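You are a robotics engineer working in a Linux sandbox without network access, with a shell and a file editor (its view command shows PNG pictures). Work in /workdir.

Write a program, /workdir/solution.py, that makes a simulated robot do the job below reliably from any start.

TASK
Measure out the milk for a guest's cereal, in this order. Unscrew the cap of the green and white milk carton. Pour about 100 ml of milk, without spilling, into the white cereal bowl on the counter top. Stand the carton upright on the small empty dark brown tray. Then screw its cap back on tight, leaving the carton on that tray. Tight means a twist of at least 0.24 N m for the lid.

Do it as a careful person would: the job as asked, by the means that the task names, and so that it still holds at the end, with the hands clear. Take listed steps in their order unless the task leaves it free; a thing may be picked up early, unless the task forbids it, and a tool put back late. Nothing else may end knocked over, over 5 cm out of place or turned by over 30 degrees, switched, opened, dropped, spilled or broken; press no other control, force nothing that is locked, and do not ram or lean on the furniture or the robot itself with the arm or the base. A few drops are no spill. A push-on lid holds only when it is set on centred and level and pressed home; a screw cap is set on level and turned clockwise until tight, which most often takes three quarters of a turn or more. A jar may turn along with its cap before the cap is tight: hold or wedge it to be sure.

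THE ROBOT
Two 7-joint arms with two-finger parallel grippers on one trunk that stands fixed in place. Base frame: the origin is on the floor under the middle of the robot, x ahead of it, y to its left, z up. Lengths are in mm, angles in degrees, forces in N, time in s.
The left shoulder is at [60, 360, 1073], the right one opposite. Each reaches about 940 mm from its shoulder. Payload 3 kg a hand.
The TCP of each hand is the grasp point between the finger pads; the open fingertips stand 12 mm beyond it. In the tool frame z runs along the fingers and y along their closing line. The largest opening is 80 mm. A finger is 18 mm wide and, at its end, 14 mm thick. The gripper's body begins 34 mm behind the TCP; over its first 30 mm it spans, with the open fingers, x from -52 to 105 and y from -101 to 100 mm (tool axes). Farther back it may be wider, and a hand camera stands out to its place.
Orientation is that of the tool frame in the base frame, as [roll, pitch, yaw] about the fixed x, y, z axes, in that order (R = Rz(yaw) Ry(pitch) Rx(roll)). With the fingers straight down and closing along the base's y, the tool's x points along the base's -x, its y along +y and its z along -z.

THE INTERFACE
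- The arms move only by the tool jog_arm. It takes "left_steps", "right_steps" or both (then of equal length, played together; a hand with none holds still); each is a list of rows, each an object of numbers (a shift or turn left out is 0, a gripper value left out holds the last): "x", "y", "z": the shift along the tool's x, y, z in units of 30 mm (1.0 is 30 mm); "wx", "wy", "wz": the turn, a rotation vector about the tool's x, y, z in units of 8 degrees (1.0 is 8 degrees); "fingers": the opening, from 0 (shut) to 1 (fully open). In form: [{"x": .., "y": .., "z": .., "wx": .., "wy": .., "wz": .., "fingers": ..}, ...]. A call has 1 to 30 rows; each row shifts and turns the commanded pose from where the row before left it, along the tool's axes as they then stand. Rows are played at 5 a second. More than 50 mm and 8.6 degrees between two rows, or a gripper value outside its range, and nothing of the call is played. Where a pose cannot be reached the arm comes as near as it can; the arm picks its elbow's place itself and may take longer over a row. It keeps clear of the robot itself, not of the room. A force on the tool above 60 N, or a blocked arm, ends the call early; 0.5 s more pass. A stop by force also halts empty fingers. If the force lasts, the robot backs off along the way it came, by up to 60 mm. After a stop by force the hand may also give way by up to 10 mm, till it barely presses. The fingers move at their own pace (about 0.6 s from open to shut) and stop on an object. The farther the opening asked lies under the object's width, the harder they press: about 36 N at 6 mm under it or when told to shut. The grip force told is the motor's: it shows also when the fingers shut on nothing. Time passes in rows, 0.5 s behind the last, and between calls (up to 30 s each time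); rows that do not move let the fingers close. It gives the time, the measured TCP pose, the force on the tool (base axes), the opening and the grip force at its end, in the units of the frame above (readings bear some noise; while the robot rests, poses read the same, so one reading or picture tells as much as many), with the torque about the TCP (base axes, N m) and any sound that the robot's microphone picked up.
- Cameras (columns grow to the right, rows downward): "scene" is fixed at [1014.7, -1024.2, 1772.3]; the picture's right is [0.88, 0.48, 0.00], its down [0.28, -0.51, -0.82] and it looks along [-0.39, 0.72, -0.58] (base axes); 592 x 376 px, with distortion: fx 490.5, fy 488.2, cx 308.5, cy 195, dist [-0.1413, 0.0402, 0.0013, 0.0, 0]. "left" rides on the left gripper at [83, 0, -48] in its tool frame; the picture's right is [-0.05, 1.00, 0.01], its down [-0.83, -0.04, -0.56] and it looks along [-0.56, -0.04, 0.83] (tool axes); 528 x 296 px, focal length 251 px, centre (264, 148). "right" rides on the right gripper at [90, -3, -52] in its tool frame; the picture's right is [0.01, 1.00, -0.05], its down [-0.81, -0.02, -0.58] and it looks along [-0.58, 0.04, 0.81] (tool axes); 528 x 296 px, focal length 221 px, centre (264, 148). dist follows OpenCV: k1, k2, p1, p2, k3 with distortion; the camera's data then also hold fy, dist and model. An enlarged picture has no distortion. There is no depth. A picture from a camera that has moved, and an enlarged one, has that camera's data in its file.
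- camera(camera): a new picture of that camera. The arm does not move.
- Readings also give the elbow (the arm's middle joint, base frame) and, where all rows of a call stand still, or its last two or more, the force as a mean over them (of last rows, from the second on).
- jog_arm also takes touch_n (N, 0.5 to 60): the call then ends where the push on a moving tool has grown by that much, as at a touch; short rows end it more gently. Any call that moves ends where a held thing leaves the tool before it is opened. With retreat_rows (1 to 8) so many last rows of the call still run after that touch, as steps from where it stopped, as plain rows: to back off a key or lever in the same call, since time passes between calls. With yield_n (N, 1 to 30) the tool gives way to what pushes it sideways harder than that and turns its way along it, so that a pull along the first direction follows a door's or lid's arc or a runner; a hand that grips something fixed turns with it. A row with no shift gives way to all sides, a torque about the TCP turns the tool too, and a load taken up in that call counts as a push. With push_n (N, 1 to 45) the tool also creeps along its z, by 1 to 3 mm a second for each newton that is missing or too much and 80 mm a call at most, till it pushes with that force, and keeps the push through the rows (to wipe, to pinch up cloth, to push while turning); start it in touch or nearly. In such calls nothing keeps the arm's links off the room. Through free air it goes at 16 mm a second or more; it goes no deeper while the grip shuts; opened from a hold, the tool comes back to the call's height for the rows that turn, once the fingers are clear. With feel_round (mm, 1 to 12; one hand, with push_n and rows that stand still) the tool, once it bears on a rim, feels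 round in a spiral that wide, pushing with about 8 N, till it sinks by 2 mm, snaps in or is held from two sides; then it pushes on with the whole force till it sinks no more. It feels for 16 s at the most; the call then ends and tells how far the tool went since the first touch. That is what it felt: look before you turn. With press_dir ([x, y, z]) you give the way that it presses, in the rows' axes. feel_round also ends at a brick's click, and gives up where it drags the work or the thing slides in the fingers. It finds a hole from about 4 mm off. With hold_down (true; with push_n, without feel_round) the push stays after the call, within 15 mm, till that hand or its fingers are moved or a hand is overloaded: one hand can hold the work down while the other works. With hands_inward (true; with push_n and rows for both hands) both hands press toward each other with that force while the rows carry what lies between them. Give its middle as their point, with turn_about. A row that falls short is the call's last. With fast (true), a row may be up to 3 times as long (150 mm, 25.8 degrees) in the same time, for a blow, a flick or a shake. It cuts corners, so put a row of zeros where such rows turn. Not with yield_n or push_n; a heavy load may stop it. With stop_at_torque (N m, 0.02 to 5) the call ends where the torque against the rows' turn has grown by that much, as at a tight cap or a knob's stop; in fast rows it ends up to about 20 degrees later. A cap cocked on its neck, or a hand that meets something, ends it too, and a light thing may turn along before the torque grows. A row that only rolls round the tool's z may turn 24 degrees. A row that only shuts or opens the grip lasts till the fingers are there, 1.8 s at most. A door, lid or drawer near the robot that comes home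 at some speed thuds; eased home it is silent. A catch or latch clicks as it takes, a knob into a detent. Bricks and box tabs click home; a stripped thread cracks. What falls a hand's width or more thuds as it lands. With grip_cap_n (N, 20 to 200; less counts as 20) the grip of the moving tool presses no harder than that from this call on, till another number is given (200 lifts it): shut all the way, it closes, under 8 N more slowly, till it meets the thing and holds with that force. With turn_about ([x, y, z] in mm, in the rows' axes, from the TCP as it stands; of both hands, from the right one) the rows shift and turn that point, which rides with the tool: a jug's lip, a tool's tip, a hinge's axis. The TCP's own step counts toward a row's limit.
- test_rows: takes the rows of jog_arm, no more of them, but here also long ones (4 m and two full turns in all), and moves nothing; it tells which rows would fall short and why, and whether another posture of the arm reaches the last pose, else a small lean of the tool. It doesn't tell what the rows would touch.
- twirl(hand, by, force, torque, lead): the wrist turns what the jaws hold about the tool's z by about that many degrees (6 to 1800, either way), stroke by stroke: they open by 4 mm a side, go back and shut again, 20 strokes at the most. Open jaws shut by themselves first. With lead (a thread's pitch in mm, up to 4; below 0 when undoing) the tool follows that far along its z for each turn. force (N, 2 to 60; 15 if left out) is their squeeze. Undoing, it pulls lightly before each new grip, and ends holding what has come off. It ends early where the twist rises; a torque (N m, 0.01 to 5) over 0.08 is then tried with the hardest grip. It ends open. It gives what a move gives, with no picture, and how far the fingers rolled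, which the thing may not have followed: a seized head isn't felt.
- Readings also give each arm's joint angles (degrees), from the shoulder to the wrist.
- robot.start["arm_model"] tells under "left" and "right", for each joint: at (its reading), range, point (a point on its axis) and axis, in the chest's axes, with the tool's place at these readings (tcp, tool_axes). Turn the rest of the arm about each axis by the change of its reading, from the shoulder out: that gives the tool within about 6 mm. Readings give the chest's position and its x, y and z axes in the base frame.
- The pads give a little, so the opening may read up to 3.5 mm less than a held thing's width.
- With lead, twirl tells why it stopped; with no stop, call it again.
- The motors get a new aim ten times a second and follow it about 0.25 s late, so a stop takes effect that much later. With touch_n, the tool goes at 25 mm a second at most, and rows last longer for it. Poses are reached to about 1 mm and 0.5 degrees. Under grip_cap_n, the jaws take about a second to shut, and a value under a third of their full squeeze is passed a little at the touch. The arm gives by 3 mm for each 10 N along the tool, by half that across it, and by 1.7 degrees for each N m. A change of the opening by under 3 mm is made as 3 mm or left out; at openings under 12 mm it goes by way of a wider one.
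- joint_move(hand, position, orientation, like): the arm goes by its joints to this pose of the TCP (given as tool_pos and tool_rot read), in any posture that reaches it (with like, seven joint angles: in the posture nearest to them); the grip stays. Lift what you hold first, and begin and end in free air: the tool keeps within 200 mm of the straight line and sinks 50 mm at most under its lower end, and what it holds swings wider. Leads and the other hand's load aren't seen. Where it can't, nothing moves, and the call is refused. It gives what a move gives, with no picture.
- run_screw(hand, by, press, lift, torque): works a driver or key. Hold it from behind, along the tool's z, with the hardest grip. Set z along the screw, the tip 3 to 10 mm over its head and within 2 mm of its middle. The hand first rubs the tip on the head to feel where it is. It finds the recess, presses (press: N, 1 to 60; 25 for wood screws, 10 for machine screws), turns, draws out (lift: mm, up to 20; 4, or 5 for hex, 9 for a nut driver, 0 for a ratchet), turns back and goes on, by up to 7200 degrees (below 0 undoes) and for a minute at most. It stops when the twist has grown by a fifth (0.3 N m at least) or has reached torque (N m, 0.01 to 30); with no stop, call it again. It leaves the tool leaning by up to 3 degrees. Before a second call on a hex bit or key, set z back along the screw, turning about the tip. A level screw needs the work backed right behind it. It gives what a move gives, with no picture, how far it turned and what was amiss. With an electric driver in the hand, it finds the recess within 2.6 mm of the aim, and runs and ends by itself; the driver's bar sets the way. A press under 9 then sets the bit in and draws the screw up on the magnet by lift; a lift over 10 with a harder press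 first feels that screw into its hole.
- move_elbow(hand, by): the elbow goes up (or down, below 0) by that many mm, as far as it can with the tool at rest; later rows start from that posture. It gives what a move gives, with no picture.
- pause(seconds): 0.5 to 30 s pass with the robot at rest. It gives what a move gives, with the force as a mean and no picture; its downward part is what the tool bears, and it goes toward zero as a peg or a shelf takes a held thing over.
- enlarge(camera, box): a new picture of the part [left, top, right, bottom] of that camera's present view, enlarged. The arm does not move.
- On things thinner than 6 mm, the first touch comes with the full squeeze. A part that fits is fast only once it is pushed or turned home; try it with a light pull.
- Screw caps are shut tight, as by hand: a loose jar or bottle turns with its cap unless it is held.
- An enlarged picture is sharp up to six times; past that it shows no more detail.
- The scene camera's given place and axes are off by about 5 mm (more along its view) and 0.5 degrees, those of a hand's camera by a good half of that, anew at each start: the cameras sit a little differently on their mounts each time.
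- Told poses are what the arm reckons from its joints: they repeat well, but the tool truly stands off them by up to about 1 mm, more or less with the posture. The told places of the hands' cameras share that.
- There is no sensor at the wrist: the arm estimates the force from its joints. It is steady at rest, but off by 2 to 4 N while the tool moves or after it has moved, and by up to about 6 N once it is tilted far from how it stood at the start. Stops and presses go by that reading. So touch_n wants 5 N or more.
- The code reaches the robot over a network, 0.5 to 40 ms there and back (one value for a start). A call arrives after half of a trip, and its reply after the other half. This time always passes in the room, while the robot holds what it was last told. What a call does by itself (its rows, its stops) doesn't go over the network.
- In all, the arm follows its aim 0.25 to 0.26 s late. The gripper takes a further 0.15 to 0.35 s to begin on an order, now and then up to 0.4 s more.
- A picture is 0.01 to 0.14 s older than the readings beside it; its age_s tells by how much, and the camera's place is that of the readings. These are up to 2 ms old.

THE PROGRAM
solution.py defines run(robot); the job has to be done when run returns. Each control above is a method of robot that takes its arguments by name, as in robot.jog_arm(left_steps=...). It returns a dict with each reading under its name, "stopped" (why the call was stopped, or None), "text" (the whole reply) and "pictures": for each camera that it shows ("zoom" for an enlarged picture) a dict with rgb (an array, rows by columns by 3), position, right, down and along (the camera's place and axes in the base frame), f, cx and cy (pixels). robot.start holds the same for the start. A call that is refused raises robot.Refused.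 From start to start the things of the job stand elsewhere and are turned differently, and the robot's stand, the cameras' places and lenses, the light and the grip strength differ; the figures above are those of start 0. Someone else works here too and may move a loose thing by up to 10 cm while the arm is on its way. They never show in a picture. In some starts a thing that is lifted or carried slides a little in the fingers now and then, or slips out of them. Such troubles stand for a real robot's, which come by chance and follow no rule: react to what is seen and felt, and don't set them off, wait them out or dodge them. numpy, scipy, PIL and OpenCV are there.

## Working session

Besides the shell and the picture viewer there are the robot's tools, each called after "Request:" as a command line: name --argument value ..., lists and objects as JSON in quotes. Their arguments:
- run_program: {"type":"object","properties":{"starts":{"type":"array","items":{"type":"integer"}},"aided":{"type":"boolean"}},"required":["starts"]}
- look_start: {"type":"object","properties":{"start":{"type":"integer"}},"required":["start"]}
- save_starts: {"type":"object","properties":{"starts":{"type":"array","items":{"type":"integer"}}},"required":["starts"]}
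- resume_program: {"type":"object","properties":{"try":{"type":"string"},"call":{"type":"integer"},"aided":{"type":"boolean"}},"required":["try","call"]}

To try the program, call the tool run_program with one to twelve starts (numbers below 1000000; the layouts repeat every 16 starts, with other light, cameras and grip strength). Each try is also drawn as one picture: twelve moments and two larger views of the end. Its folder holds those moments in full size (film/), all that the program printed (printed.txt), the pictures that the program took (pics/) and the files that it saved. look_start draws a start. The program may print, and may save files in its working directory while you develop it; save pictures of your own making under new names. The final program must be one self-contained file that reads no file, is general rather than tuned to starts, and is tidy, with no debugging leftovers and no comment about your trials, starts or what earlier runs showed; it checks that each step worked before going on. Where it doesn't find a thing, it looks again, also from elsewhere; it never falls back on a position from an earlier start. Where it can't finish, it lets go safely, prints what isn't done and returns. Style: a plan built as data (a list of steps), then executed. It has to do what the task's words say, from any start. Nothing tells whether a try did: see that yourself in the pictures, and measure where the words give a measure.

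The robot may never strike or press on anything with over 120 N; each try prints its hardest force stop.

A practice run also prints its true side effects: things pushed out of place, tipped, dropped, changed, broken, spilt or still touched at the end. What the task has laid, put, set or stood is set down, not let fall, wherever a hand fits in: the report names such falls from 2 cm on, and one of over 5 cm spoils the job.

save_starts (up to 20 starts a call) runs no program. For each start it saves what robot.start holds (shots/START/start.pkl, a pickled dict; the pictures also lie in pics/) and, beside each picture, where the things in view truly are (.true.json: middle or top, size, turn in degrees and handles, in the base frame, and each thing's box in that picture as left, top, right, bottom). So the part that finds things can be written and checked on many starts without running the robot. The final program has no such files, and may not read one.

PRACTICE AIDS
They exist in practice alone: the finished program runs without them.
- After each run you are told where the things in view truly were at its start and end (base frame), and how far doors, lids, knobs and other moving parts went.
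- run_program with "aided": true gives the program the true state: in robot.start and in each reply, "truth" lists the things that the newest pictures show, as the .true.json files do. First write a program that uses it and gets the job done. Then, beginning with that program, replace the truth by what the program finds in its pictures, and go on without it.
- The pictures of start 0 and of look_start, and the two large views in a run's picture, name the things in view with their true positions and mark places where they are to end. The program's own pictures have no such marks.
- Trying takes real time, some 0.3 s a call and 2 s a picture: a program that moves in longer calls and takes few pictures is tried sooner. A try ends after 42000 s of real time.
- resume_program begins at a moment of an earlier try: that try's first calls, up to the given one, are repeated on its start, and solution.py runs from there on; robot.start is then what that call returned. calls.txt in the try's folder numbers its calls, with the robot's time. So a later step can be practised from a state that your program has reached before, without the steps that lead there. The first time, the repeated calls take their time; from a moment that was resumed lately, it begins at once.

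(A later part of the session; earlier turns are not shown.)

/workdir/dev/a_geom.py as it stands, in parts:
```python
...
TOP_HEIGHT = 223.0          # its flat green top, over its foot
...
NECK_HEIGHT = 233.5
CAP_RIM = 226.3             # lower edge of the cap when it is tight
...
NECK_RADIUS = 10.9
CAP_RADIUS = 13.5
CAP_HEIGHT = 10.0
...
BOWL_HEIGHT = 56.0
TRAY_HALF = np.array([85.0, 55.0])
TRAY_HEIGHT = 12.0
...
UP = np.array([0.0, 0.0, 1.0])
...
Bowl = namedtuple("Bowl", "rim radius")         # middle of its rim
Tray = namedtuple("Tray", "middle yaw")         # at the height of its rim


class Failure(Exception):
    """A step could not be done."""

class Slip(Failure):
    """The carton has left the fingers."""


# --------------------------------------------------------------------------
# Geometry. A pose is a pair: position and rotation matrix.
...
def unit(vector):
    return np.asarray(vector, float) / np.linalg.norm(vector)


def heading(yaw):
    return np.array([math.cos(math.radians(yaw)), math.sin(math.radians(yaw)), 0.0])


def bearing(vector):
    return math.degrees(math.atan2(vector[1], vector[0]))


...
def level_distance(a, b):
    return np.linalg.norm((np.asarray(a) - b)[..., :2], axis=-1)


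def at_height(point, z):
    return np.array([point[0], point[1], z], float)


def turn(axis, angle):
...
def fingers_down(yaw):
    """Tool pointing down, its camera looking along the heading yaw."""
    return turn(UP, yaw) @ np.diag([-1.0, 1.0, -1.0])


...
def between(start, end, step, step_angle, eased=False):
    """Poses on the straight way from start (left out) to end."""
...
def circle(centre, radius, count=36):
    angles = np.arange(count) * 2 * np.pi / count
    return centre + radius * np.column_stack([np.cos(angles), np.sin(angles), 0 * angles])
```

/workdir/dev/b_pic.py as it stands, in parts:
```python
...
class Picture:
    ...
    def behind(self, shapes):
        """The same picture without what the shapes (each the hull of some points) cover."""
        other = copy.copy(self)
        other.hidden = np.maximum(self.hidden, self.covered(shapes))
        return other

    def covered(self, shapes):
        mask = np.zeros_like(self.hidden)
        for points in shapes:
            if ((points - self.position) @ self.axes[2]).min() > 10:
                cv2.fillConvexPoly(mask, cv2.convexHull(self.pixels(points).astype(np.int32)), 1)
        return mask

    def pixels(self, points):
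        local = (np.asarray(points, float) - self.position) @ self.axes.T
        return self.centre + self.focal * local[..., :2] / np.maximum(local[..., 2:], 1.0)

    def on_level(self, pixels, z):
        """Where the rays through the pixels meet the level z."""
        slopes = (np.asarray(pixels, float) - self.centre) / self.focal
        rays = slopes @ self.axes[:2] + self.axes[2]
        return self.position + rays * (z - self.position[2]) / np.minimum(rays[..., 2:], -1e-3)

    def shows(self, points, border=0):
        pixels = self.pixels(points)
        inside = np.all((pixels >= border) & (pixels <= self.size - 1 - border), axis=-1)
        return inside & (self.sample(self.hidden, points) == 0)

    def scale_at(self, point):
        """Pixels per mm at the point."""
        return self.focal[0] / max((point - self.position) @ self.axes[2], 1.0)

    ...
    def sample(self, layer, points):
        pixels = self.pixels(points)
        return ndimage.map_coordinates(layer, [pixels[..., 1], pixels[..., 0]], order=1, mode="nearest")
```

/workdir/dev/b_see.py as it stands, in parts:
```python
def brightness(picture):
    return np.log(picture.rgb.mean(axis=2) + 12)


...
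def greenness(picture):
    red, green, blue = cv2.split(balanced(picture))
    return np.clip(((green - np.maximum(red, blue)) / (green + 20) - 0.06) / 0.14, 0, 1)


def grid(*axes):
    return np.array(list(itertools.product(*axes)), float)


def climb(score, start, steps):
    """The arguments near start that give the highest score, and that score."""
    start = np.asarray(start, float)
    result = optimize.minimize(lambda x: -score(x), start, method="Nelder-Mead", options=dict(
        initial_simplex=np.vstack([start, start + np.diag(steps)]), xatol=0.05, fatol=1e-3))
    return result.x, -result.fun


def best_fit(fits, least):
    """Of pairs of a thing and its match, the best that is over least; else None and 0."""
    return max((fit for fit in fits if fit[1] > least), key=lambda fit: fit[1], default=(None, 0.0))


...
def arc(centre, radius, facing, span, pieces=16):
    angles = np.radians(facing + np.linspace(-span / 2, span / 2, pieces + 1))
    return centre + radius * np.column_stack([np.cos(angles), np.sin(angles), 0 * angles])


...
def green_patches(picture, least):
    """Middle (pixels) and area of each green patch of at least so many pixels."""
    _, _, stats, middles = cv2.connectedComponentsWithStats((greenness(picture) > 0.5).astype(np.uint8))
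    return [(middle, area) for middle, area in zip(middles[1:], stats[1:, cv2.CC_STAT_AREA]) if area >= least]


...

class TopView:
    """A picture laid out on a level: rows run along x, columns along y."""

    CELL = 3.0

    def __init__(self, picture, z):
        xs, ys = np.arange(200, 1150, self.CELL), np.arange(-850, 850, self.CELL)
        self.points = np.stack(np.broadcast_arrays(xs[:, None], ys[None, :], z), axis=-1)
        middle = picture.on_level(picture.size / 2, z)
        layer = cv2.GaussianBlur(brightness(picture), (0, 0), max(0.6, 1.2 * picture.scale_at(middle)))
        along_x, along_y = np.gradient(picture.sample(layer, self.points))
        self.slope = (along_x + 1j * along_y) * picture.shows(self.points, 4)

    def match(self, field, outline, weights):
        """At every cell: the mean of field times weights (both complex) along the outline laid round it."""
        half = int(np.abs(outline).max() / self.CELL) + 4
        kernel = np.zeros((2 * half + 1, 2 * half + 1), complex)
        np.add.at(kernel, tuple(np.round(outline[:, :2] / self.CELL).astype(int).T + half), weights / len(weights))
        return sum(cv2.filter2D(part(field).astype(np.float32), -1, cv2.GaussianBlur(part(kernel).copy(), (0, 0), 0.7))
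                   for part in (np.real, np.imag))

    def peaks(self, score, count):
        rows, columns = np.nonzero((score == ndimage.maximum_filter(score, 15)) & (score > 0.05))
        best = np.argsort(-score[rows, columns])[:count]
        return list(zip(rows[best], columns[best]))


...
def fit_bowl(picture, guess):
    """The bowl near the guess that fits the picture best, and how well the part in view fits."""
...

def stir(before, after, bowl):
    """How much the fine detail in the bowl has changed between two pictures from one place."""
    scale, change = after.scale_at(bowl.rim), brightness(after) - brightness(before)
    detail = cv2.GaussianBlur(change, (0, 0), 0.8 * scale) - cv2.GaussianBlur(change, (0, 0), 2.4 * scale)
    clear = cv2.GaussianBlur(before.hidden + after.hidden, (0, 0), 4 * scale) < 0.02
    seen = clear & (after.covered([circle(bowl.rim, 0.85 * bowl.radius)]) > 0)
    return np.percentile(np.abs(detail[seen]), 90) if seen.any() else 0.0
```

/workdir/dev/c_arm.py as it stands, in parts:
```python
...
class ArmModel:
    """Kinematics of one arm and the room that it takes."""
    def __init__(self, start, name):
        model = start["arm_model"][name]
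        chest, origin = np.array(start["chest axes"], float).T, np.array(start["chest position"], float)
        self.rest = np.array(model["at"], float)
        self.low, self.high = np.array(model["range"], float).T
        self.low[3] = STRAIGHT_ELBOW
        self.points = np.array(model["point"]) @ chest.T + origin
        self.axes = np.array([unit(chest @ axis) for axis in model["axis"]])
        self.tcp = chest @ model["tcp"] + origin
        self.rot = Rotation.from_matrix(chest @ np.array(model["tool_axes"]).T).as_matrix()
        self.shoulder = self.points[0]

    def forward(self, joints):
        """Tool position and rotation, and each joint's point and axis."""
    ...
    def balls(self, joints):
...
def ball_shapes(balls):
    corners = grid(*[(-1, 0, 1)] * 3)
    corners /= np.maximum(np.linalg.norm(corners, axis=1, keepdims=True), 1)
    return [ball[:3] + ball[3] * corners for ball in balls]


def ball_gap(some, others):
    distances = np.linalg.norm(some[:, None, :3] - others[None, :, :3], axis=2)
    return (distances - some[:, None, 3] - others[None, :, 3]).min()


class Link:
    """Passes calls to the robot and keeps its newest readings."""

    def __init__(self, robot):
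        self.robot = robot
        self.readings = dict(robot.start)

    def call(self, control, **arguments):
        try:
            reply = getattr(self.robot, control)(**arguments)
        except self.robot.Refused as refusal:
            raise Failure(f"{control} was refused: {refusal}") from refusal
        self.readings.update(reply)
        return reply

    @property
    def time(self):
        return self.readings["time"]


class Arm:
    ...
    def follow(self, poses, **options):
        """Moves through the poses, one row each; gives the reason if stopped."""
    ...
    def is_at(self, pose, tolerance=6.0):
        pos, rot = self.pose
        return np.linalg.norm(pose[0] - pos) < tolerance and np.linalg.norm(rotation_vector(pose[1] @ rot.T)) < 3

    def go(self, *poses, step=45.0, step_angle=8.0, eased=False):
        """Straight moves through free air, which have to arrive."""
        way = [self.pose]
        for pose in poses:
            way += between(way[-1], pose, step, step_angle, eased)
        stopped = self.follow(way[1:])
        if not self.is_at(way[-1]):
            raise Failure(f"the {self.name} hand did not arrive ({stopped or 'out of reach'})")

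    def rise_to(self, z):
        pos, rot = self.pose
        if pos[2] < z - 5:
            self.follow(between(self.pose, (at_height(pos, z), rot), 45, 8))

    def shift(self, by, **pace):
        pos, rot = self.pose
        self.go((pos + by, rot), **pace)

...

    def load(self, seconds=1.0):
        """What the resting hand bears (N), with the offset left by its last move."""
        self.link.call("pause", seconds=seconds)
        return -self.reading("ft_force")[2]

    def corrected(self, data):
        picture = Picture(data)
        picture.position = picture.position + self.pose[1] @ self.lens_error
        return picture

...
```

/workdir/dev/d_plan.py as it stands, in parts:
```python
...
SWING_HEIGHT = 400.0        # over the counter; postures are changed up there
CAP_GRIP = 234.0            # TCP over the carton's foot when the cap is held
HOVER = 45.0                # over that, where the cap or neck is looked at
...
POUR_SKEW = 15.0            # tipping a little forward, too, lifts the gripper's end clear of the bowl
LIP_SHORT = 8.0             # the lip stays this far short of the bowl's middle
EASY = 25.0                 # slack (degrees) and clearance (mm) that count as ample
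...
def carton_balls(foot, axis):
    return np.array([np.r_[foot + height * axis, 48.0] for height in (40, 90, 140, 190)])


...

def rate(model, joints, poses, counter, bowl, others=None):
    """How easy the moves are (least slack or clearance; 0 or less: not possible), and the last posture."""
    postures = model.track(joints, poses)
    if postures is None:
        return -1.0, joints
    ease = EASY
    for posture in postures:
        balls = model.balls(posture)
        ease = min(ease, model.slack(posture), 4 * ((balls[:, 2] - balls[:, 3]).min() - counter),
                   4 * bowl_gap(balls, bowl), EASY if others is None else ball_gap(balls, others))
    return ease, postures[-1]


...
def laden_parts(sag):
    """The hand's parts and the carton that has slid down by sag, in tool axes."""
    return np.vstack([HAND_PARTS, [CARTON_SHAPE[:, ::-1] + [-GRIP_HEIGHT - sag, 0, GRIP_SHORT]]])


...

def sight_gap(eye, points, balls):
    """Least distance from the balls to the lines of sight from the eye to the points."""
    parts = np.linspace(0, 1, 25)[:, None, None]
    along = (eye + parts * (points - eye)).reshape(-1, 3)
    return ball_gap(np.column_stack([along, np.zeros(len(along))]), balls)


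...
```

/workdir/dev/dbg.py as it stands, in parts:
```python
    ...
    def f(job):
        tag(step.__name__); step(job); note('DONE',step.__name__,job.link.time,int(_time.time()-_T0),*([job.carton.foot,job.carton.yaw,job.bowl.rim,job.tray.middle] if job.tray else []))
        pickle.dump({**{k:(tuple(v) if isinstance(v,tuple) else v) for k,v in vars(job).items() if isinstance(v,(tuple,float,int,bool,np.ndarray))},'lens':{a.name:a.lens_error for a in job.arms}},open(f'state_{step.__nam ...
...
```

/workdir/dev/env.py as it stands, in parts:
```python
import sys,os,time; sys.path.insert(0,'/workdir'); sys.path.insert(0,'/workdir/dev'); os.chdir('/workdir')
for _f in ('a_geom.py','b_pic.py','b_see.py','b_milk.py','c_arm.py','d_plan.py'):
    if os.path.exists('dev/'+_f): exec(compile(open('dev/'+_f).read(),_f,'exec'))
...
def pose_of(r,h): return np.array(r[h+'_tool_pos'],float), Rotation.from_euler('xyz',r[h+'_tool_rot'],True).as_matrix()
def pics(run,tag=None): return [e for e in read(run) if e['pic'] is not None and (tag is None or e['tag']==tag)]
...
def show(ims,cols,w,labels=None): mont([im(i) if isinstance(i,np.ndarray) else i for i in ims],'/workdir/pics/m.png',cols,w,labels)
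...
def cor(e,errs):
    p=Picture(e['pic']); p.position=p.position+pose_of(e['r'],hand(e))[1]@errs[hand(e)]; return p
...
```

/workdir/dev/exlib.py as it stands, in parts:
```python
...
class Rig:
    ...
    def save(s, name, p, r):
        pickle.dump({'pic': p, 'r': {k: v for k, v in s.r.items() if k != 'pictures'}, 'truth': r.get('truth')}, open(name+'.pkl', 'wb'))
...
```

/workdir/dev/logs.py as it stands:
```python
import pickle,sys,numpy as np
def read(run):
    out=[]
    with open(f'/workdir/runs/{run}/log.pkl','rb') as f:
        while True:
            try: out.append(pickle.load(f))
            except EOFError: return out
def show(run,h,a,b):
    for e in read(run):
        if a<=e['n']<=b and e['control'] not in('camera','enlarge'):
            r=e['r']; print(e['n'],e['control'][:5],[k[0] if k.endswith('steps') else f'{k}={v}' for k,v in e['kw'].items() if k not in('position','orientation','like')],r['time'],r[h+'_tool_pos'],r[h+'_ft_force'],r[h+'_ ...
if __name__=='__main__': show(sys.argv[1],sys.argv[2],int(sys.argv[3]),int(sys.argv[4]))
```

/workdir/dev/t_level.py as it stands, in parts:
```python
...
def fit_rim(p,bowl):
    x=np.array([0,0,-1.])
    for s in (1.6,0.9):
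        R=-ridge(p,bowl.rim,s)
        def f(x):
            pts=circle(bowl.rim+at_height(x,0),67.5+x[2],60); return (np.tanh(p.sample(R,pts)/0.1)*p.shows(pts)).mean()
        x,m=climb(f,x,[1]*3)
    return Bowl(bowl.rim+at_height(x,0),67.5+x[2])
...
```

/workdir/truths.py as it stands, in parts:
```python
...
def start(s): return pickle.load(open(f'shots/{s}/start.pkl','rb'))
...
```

Request:
run_program --starts '[100,101,104,107,112]' --aided true

```text
start 100: the program ran to its end; ended at 101 s after 49 calls; force stops 0; side effects: none; picture: runs/014_start100/film.png
truly, at the start (base frame, mm): milk carton middle [569.0, -93.0, 989.0], turned -26.0 degrees; cereal bowl middle [613.0, -272.0, 900.0], turned -101.0 degrees; bill tray middle [607.0, 57.0, 880.0], turned -170.0 degrees; lid middle [569.0, -93.0, 1104.0], turned -26.0 degrees
truly, at the end (base frame, mm): milk carton middle [568.0, -93.0, 989.0], turned -26.0 degrees; cereal bowl middle [613.0, -272.0, 900.0], turned -101.0 degrees; bill tray middle [607.0, 57.0, 880.0], turned -170.0 degrees
Done.

start 101: the program ran to its end; ended at 106 s after 50 calls; force stops 0; side effects: none; picture: runs/014_start101/film.png
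truly, at the start (base frame, mm): milk carton middle [628.0, -59.0, 989.0], turned 22.0 degrees; cereal bowl middle [681.0, -272.0, 900.0], turned 126.0 degrees; bill tray middle [563.0, 199.0, 878.0], turned 81.0 degrees; lid middle [628.0, -59.0, 1103.0], turned 22.0 degrees; butter portion middle [745.0, 309.0, 895.0], turned -171.0 degrees
truly, at the end (base frame, mm): milk carton middle [628.0, -59.0, 989.0], turned 22.0 degrees; cereal bowl middle [681.0, -272.0, 900.0], turned 126.0 degrees; bill tray middle [563.0, 199.0, 878.0], turned 81.0 degrees
Done.

start 104: the program ran to its end; ended at 117 s after 56 calls; force stops 0; side effects: open milk/cap is still touched; picture: runs/014_start104/film.png
truly, at the start (base frame, mm): milk carton middle [650.0, -29.0, 996.0], turned 164.0 degrees; cereal bowl middle [697.0, -225.0, 908.0], turned -129.0 degrees; bill tray middle [605.0, 236.0, 885.0], turned 94.0 degrees; lid middle [650.0, -29.0, 1110.0], turned 164.0 degrees
truly, at the end (base frame, mm): milk carton middle [649.0, -30.0, 996.0], turned 164.0 degrees; cereal bowl middle [697.0, -225.0, 908.0], turned -129.0 degrees; bill tray middle [605.0, 236.0, 885.0], turned 94.0 degrees; lid middle [691.0, 118.0, 1181.0], turned 135.0 degrees; hopper lid middle [860.0, 47.0, 905.0], turned -138.0 degrees; hopper lid middle [860.0, 47.0, 889.0], turned -138.0 degrees; butter portion middle [830.0, 265.0, 891.0], turned 11.0 degrees; butter portion middle [783.0, 314.0, 901.0], turned -154.0 degrees; butter portion middle [783.0, 314.0, 891.0], turned -77.0 degrees; butter portion middle [838.0, 331.0, 891.0], turned -122.0 degrees; butter portion middle [769.0, 379.0, 891.0], turned 143.0 degrees; butter portion middle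 [826.0, 390.0, 911.0], turned -97.0 degrees; butter portion middle [826.0, 390.0, 901.0], turned -98.0 degrees; butter tray middle [806.0, 390.0, 895.0], turned -88.0 degrees; butter portion middle [826.0, 390.0, 891.0], turned 96.0 degrees; breakfast plate middle [646.0, -69.0, 807.0], turned -91.0 degrees
Could not drops: the left hand did not arrive (out of reach).
Not done: drops

start 107: the program ran to its end; ended at 103 s after 50 calls; force stops 0; side effects: none; picture: runs/014_start107/film.png
truly, at the start (base frame, mm): milk carton middle [629.0, -30.0, 994.0], turned -150.0 degrees; cereal bowl middle [757.0, -357.0, 906.0], turned -42.0 degrees; bill tray middle [571.0, 247.0, 884.0], turned -95.0 degrees; lid middle [629.0, -30.0, 1109.0], turned -150.0 degrees
truly, at the end (base frame, mm): milk carton middle [628.0, -31.0, 994.0], turned -150.0 degrees; cereal bowl middle [757.0, -357.0, 906.0], turned -42.0 degrees; bill tray middle [571.0, 247.0, 884.0], turned -95.0 degrees
Done.

start 112: the program ran to its end; ended at 180 s after 101 calls; force stops 0; side effects: open milk/cap was dropped, not set down; picture: runs/014_start112/film.png
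truly, at the start (base frame, mm): milk carton middle [582.0, -145.0, 1000.0], turned -30.0 degrees; cereal bowl middle [772.0, -278.0, 913.0], turned 79.0 degrees; bill tray middle [554.0, 214.0, 890.0], turned -77.0 degrees; lid middle [582.0, -145.0, 1115.0], turned -30.0 degrees
truly, at the end (base frame, mm): milk carton middle [582.0, -145.0, 1000.0], turned -30.0 degrees; cereal bowl middle [772.0, -278.0, 913.0], turned 79.0 degrees; bill tray middle [554.0, 214.0, 890.0], turned -77.0 degrees
truly, parts that move: single dispenser knob turns from 0 (shut) to 360 (open) degrees: -0 at the start, -0 to -0 on the way, -0 at the end
Done.
```

```bash
cd /workdir && for s in 100 101 104 107 112; do echo "$s: $(grep -v DONE runs/014_start$s/notes.txt | tail -n +2 | tr '\n' ';')"; done; cat > /tmp/g.py <<'EOF'
exec(open('/workdir/dev/env.py').read())
ims=[];lab=[]
for s in (100,101,104,107,112):
    for e in pics(f'014_start{s}'):
        if e['tag'] in('wide','near','held','pass') and e['control']=='enlarge':
            ims.append(e['pic']['rgb']); lab.append(f"{s} {e['tag']} {e['n']}")
show(ims,5,320,lab)
EOF
python3 /tmp/g.py
```

```text
100: 49 lost;
101: 50 lost;
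104: 48 landed [-53.8  14.7   4.2] 0 73.0 carton 160.07;52 picked 26.4 12.4;
107: 50 lost;
112: 47 landed [-56.4  45.1   3.8] 180 156.0 carton 229.01;51 picked 26.5 11.75;61 landed [-60.4  55.1   3.8] 0 -88.0 carton 239.04;65 picked 26.2 11.05;75 feel None [ 0.  -7.9  0.3];76 taken 26.7 26.2;78 passed 26.7;86 feel None [-0.4  7.5 -0.6];87 taken 26.2 26.7;89 passed 26.2;101 lost;
```

View /workdir/pics/m.png

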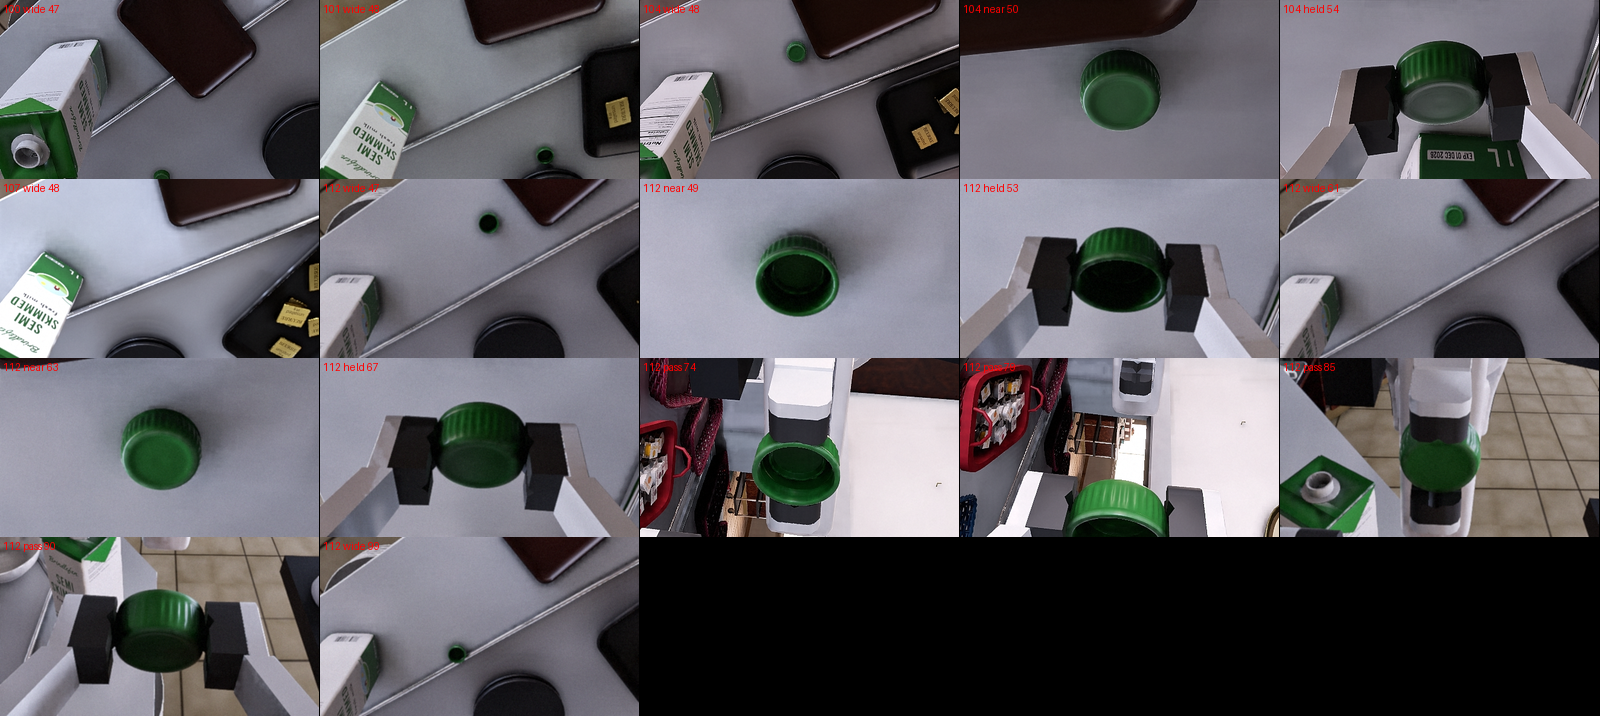

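```bash
cd /workdir
cd dev; python3 logs.py 011_start115 right 141 150 | cut -c1-330; python3 logs.py 011_start115 left 144 146 | cut -c1-100; cd ..; cat > /tmp/g.py <<'EOF'
exec(open('/workdir/dev/env.py').read())
st=pickle.load(open('shots/3/start.pkl','rb'))
M={h:ArmModel(st,h) for h in ('left','right')}
for e in read('011_start115')[-7:]:
    B={h:M[h].balls(np.array(e['r'][h+'_joint angles'])) for h in M}
    a,b=B['right'],B['left']; d=np.linalg.norm(a[:,None,:3]-b[None,:,:3],axis=2)-a[:,None,3]-b[None,:,3]
    k=(level_distance(a[:,:3],M['left'].shoulder)-a[:,3]); 
    print(e['n'],round(d.min()),np.unravel_index(d.argmin(),d.shape),'to base axis',k.min().round(),k.argmin(),a[k.argmin()],'yaw',round(bearing(pose_of(e['r'],'right')[1][:,2])))
Image.open('runs/011_start115/film.png').crop((0,600,1280,1000)).save('pics/m.png')
EOF
python3 /tmp/g.py
```

```text
142 jog_a ['l'] 191.6 [411.6, 393.8, 1013.6] [-2.4, 0.5, -3.5] 66.7 17.3 
144 jog_a ['r'] 193.2 [411.4, 393.9, 1015.0] [-2.6, 0.4, -2.2] 79.7 0.1 
145 jog_a ['l'] 194.1 [411.4, 394.0, 1014.6] [-2.7, 0.1, -2.3] 79.7 0.1 
146 jog_a ['l'] 198.4 [411.4, 394.0, 1014.7] [-3.6, 0.2, -2.6] 79.7 0.2 
147 jog_a ['r'] 199.3 [391.1, 388.4, 1014.5] [-1.8, 2.1, -2.2] 79.7 0.1 
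144 jog_a ['r'] 193.2 [415.9, 395.2, 1170.7] [0.8, -0.4, -1.4] 40.6 0.2 
145 jog_a ['l'] 194.1 [415.2, 395.6, 1238.9] [0.5, 0.0, -1.1] 40.6 0.1 
146 jog_a ['l'] 198.4 [413.0, 467.6, 1393.9] [0.9, 0.0, -0.8] 40.6 0.2 
141 45 (np.int64(5), np.int64(11)) to base axis 80.0 10 [ 184.8  331.9 1013.6   48. ] yaw 15
142 52 (np.int64(5), np.int64(12)) to base axis 80.0 10 [ 184.8  332.3 1014.3   48. ] yaw 15
143 52 (np.int64(5), np.int64(12)) to base axis 80.0 10 [ 184.8  332.3 1014.3   48. ] yaw 15
144 51 (np.int64(5), np.int64(12)) to base axis 80.0 10 [ 184.7  332.3 1015.5   48. ] yaw 15
145 112 (np.int64(5), np.int64(12)) to base axis 80.0 10 [ 184.7  332.3 1015.5   48. ] yaw 15
146 141 (np.int64(10), np.int64(22)) to base axis 80.0 10 [ 184.7  332.3 1015.5   48. ] yaw 15
147 129 (np.int64(10), np.int64(22)) to base axis 62.0 10 [ 164.7  326.4 1014.6   48. ] yaw 15
```

View /workdir/pics/m.png

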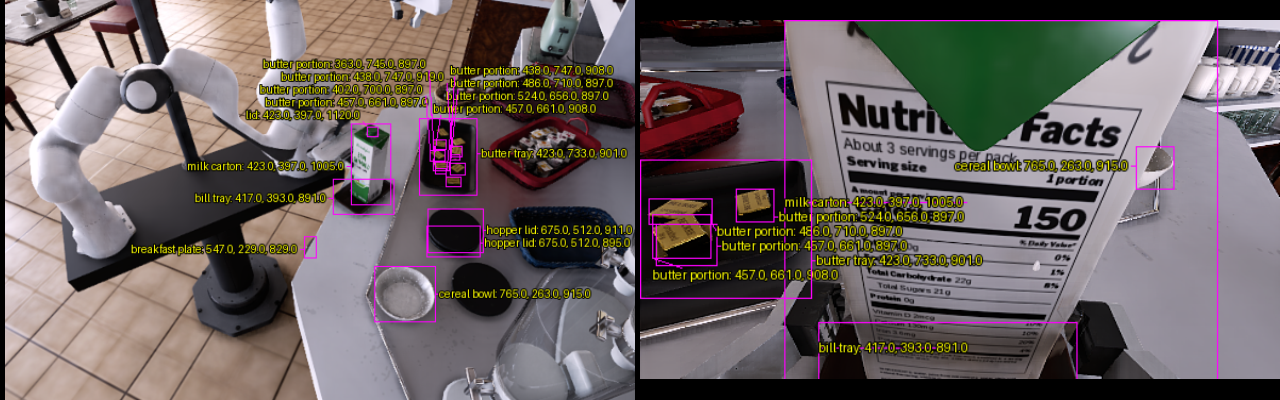

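```bash
cd /workdir/dev && python3 - <<'EOF'
s=open('a_geom.py').read()
s=s.replace('''TRAY_HALF = np''','''# Its inside, by depth under the rim: the radius, and the milk (ml) in a pool whose edge lies there.
BOWL_DEPTHS, BOWL_RADII, BOWL_FILLS = np.array([
    [0, 66, 340], [10, 61.5, 230], [21, 55, 134], [25, 52, 102], [28, 49.4, 80], [31, 46.7, 60],
    [34, 44, 41], [37, 40.8, 25], [42, 36, 0]]).T
TRAY_HALF = np''')
s=s.replace('''Tray = namedtuple("Tray", "middle yaw")         # at the height of its rim
''','''Tray = namedtuple("Tray", "middle yaw")         # at the height of its rim
Cap = namedtuple("Cap", "middle axis")          # the axis points from its open side to its top
''')
s=s.replace('''

class Slip(Failure):
    """The carton has left the fingers."""
''','')
open('a_geom.py','w').write(s)
s=open('b_see.py').read()
s=s.replace('''def stir(before''','''def fit_rim(picture, bowl):
    """The bowl set exactly on the bright top of its rim, and how well the part in view fits."""
    def score(change):
        rim = circle(bowl.rim + at_height(change, 0), BOWL_RADII[0] + 2 * math.tanh(change[2] / 2), 60)
        seen = picture.shows(rim)
        return np.tanh(picture.sample(ridges, rim[seen]) / 0.1).sum() / max(seen.sum(), 30)

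    change, layer = np.zeros(3), brightness(picture)
    for sigma in np.array([1.6, 0.9]) * picture.scale_at(bowl.rim):
        ridges = cv2.GaussianBlur(layer, (0, 0), sigma) - cv2.GaussianBlur(layer, (0, 0), 3 * sigma)
        change, match = climb(score, change, [1] * 3)
    return bowl._replace(rim=bowl.rim + at_height(change, 0)), match


def find_milk(pictures, bowl):
    """The milk in the bowl (ml), by the dark line round the pool, and how far that line stands out."""
    def along_wall(response):
        strength = ndimage.maximum_filter(np.tanh(response / 0.03), (3, 1)) * seen
        return ndimage.gaussian_filter1d(strength.sum(axis=1) / np.maximum(seen.sum(axis=1), 100), 1.0)

    depths, found = np.arange(6, 43, 0.5), []
    for picture in pictures:
        far = bearing(bowl.rim - picture.position)
        wall = np.array([arc(bowl.rim - depth * UP, np.interp(depth, BOWL_DEPTHS, BOWL_RADII), far, 200, 200)
                         for depth in depths])
        seen = ndimage.minimum_filter(picture.shows(wall), 9)
        shade = ndimage.grey_opening(ndimage.gaussian_filter(picture.sample(brightness(picture), wall), 0.7), (1, 7))
        broad, fine = (ndimage.gaussian_filter(shade, (sigma, 1.5), mode="nearest") for sigma in (4, 1.2))
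        found.append([along_wall(broad - fine), along_wall(3 * np.gradient(fine - broad, axis=0))])
    line, inner_side = np.mean(found, axis=0)
    under_line = depths - depths[line.argmax()]
    inner_side[np.abs(under_line - 2) > 2.5] = -1
    depth = np.average(depths, weights=np.maximum(inner_side - inner_side.max() + 0.2, 0))
    return np.interp(depth, BOWL_DEPTHS, BOWL_FILLS), line.max() - line[np.abs(under_line) > 3].max()


def stir(before''')
s=s.replace('''class TopView:''','''def wears_cap(pictures, carton):
    """Whether the top of the spout is green."""
    top = circle(carton.foot + (CAP_RIM + CAP_HEIGHT) * UP, 0.6 * NECK_RADIUS)
    return np.mean([picture.sample(greenness(picture), top) for picture in pictures]) > 0.6


def cap_places(picture, counter):
    """Where green patches of about the cap's size lie on the counter."""
    places = [(picture.on_level(middle, counter + CAP_HEIGHT / 2), area) for middle, area in green_patches(picture, 20)]
    return [place for place, area in places if picture.shows(circle(place, CAP_RADIUS)).all()
            and 1 < area / (CAP_RADIUS * picture.scale_at(place)) ** 2 < 6]


def cap_shape(cap):
    across = unit(np.cross(cap.axis, [1, 2, 3]))
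    ring = circle(np.zeros(3), CAP_RADIUS) @ [across, np.cross(cap.axis, across), cap.axis]
    return cap.middle + np.vstack([ring + side * CAP_HEIGHT / 2 * cap.axis for side in (1, -1)])


def find_cap(pictures, near):
    """The loose cap that the close-ups show near that place, or None. Its height takes two pictures."""
    def overlap(cap):
        shapes = np.array([picture.covered([cap_shape(cap)]) > 0 for picture in pictures])
        return (shapes & patches).sum() / (shapes | patches).sum()

    def brightness_on_top(radius):
        ring = circle(middle + CAP_HEIGHT / 2 * UP, radius)
        return np.median([picture.sample(brightness(picture), ring) for picture in pictures])

    labels = [ndimage.label(ndimage.binary_fill_holes(greenness(picture) > 0.5 + picture.hidden))[0]
              for picture in pictures]
    if not all(label.any() for label in labels):
        return None
    patches = np.array([label == np.bincount(label[label > 0]).argmax() for label in labels])
    middles = np.array([ndimage.center_of_mass(patch)[::-1] for patch in patches])
    middle = climb(lambda point: -np.sum(([picture.pixels(point) for picture in pictures] - middles) ** 2)
                   - 0.01 * (point[2] - near[2]) ** 2, near, [3] * 3)[0]
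    flat = UP if brightness_on_top(6) > brightness_on_top(CAP_RADIUS - 1) - 0.25 else -UP
    caps = [Cap(middle, axis) for axis in (flat, *map(heading, range(0, 180, 10)))]
    return best_fit([(cap, overlap(cap)) for cap in caps], 0.7)[0]


class TopView:''')
open('b_see.py','w').write(s)
s=open('c_arm.py').read()
s=s.replace('''        self.shoulder = self.points[0]
''','''        self.shoulder = self.points[0]
        self.other_base = np.array([[*(self.shoulder * [1, -1, 1] - down * UP), 70] for down in (0, 80, 160, 240)])
''')
old=s[s.index('    def go(self'):s.index('    def rise_to')]
s=s.replace(old,'''    def go(self, pose, step=45.0):
        """A straight move through free air, which has to arrive; it goes on if the held thing falls."""
        for _ in range(2):
            stopped = self.follow(between(self.pose, pose, step, 8))
            if self.is_at(pose):
                return
            if stopped and "left the tool" not in stopped:
                break
        raise Failure(f"the {self.name} hand did not arrive ({stopped or 'out of reach'})")

''')
old=s[s.index('    def load(self'):s.index('    def corrected')]
s=s.replace(old,'')
s=s.replace('''    @property
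    def time(self):''','''    def wait(self, seconds=0.5):
        self.call("pause", seconds=seconds)

    @property
    def time(self):''')
s=s.replace('''    def shift(self, by, **pace):
        pos, rot = self.pose
        self.go((pos + by, rot), **pace)''','''    def shift(self, by, step=45.0):
        pos, rot = self.pose
        self.go((pos + by, rot), step)''')
open('c_arm.py','w').write(s)
s=open('d_plan.py').read()
s=s.replace('''def rate(model, joints, poses, counter, bowl, others=None):''','''def rate(model, joints, poses, counter, bowl, others=()):''')
s=s.replace('''EASY if others is None else ball_gap(balls, others))''','''ball_gap(balls, np.vstack([model.other_base, *others])))''')
s=s.replace('''def sight_gap(''','''def picking_turn(model, place, bowl, carton):
    """The tool's easiest turn for reaching straight down to a place on the counter, or None."""
    found = []
    for slant in range(-90, 91, 30):
        rot = fingers_down(bearing(place - model.shoulder) + slant)
        ease = rate(model, model.rest, [(place + up * UP, rot) for up in (OVER_CARTON, 0)], place[2] - 20, bowl,
                    carton_balls(carton.foot, UP))[0]
        found.append((rot, ease - 0.02 * abs(slant)))
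    return best_fit(found, 8)[0]


def sight_gap(''')
s=s.replace('''CAP_GRIP = 234.0 ''','''OVER_CARTON = 320.0         # over the counter; a hand that points down passes over the carton there
CAP_GRIP = 234.0 ''')
s=s.replace("LIP_SHORT = 8.0 ","LIP_SHORT = 11.0")
open('d_plan.py','w').write(s)
EOF
cat > b_milk.py <<'EOF'


# --------------------------------------------------------------------------
# The milk. Its "head" is how high it stands over the lip of the tipped carton.
# --------------------------------------------------------------------------

PORTION = 100.0             # ml
LEEWAY = 7.0                # no topping up for less than that
MOST_AT_ONCE = 60.0         # between two measurements of the bowl
INSIDE_HALF = 32.0
BORE_RADIUS = 9.3
ROW_TIME = 0.2
SEARCH_HEAD = 3.6           # mm by which the head grows between two looks for the first milk
FIRST_HEAD = 2.4            # the head at which the first milk shows in the bowl
POUR_HEAD = 8.5             # a stream that neither dribbles nor shoots

CAPACITY = (2 * INSIDE_HALF) ** 2 * (TOP_HEIGHT - 2) / 1000
INSIDE = grid(*[(np.arange(count) + 0.5) / count * (high - low) + low for low, high, count in (
    (-INSIDE_HALF, INSIDE_HALF, 24), (-INSIDE_HALF, INSIDE_HALF, 7), (1, TOP_HEIGHT - 1, 25))])


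def inverse(rising, value, low, high):
    """Where the rising function takes the value, or else the end of the range that comes nearest."""
    value = np.clip(value, rising(low), rising(high))
    return optimize.brentq(lambda x: rising(x) - value, low, high, xtol=0.02)


def head(volume, tilt):
    up = turn(heading(POUR_SKEW + 90), -tilt) @ UP
    lip = NECK_HEIGHT * up[2] - BORE_RADIUS * math.sin(math.radians(tilt))
    return np.quantile(INSIDE @ up, np.clip(volume / CAPACITY, 0, 0.99)) - lip


def tilt_for(volume, wanted_head):
    return inverse(lambda tilt: head(volume, tilt), wanted_head, 0, 110)


def volume_for(tilt, wanted_head):
    return inverse(lambda volume: head(volume, tilt), wanted_head, 0, CAPACITY)


def outflow(over_lip):
    """ml a second through the round neck, which acts as a weir."""
    return 0.3 * max(over_lip, 0.0) ** 2


def poured_by(volume, tilts):
    """What runs out (ml) while the carton goes through the tilts, one a row."""
    left = volume
    for tilt in np.interp(np.arange(0.25, len(tilts) - 1, 0.5), np.arange(len(tilts)), tilts):
        left -= outflow(head(left, tilt)) * ROW_TIME / 2
    return volume - left


def pouring_tilts(volume, amount, start):
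    """Tilts, one a row, that go on from start, pour the amount in a steady stream and cut it off."""
    def tilts(over_lip):
        steady = np.linspace(tilt_for(volume, over_lip), tilt_for(volume - 0.85 * amount, over_lip), rows)
        return np.r_[np.linspace(start, steady[0], 4)[:-1], steady, steady[-1] - np.array([8, 15, 20, 23, 24])]

    rows = max(2, round(amount / outflow(POUR_HEAD) / ROW_TIME))
    return tilts(inverse(lambda over_lip: poured_by(volume, tilts(over_lip)), amount, 0, 1.3 * POUR_HEAD))[1:]


class Milk:
    """What is known of the milk."""

    def __init__(self):
        self.tilts = []         # all that the carton went through, one a row
        self.in_bowl = 0.0
        self.in_carton = None

    def found_in_bowl(self, amount):
        """Takes in a measurement: with the tilts that gave it, it also tells how full the carton is."""
        self.in_bowl, self.in_carton = amount, None
        if amount > LEEWAY:
            self.in_carton = inverse(lambda volume: poured_by(volume, self.tilts), amount, 0, CAPACITY) - amount


EOF
cd ..; cat > /tmp/g.py <<'EOF'
exec(open('/workdir/dev/env.py').read())
def state(run,step): return pickle.load(open(f'/workdir/runs/{run}/state_{step}.pkl','rb'))
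MODEL=ArmModel(pickle.load(open('shots/0/start.pkl','rb')),'right')
def masked(e,st):
    p=cor(e,st['lens']); pos,rot=pose_of(e['r'],'right')
    return p.behind([*(pos+laden_parts(0)@rot.T),*ball_shapes(MODEL.balls(np.array(e['r']['right_joint angles'])))])
TRUE={'011_start100':(55,91),'011_start101':(22,46),'011_start102':(58,93),'011_start103':(20,42),'011_start104':(19,42),'011_start106':(28,50),'011_start107':(51,84),'011_start109':(71,120),'011_start112':(48,85),'011_start115':(16,41),'013_start100':(137,137),'013_start102':(130,130),'013_start104':(117,117),'013_start107':(138,138),'013_start109':(150,150),'013_start112':(121,121)}
for run,true in TRUE.items():
    st=state(run,'unscrew_cap'); P=[e for e in read(run) if e['control']=='enlarge']
    G=lambda *t:[masked(e,st) for e in P if e['tag'] in t]
    p0=G('empty')[0]; b0=fit_bowl(p0,Bowl(*st['bowl']))[0]; bowl,m=fit_rim(p0,b0)
    fits=[fit_rim(p,bowl) for p in G('search')[-2:]+G('flow1')[:2]+G('rest1')[:1]+G('full')[:1]]
    off=[fit_rim(p0,bowl._replace(rim=bowl.rim+d*heading(a)))[1] for d in (20,50) for a in range(0,360,90)]
    o='%s %s rim %.2f min %.2f shift %.1f off %.2f |'%(run[2:3]+run[-4:],true,m,min(f[1] for f in fits),max(level_distance(f[0].rim,bowl.rim) for f in fits),max(off))
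    for t in ('empty','rest1','rest2','full','late'):
        ps=G(t)[-2:]
        if ps: o+=' %s %.0f(%.2f)'%(t[0]+t[-1],*find_milk(ps,bowl))
    print(o)
EOF
python3 /tmp/g.py; cp /tmp/g.py dev/t_milk.py
```

```text
1t100 (55, 91) rim 0.67 min 0.46 shift 2.5 off 0.12 | ey 1(0.30) r1 53(0.23) r2 89(0.38) fl 91(0.62)
1t101 (22, 46) rim 0.56 min 0.54 shift 2.5 off 0.20 | ey 1(0.19) r1 21(0.41) r2 45(0.31) fl 47(0.47)
1t102 (58, 93) rim 0.85 min 0.72 shift 0.7 off 0.59 | ey 110(0.04) r1 54(0.32) r2 93(0.52) fl 95(0.41)
1t103 (20, 42) rim 0.59 min 0.44 shift 2.6 off 0.15 | ey 1(0.20) r1 16(0.50) r2 101(0.00) fl 49(0.32)
1t104 (19, 42) rim 0.69 min 0.55 shift 2.6 off 0.12 | ey 0(0.18) r1 17(0.14) r2 40(0.32) fl 41(0.46)
1t106 (28, 50) rim 0.81 min 0.79 shift 0.9 off 0.81 | ey 3(0.04) r1 32(0.37) r2 47(0.14) fl 46(0.24)
1t107 (51, 84) rim 0.71 min 0.50 shift 1.9 off 0.71 | ey 2(0.20) r1 49(0.40) r2 97(0.24) fl 95(0.76)
1t109 (71, 120) rim 0.59 min 0.40 shift 2.2 off 0.18 | ey 1(0.26) r1 72(0.29) r2 123(0.64) fl 128(0.70)
1t112 (48, 85) rim 0.72 min 0.57 shift 1.7 off 0.72 | ey 1(0.15) r1 46(0.35) r2 85(0.46) fl 87(0.44)
1t115 (16, 41) rim 0.83 min 0.83 shift 1.5 off 0.16 | ey 101(0.05) r1 28(0.08) r2 35(0.15) fl 37(0.33)
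3t100 (137, 137) rim 0.68 min 0.43 shift 3.5 off 0.12 | ey 1(0.28) r1 131(0.40) fl 133(0.71) le 132(0.64)
3t102 (130, 130) rim 0.85 min 0.78 shift 0.3 off 0.46 | ey 108(0.00) r1 127(0.80) fl 128(0.63) le 129(0.73)
3t104 (117, 117) rim 0.71 min 0.52 shift 2.8 off 0.11 | ey 3(0.13) r1 114(0.73) fl 115(0.83) le 116(0.86)
3t107 (138, 138) rim 0.68 min 0.49 shift 3.0 off 0.69 | ey 1(0.18) r1 136(0.61) fl 131(0.69) le 134(0.82)
3t109 (150, 150) rim 0.62 min 0.41 shift 2.8 off 0.21 | ey 1(0.23) r1 141(0.77) fl 137(0.72) le 136(0.61)
3t112 (121, 121) rim 0.72 min 0.59 shift 1.4 off 0.72 | ey 2(0.13) r1 119(0.45) fl 119(0.65) le 118(0.53)
```

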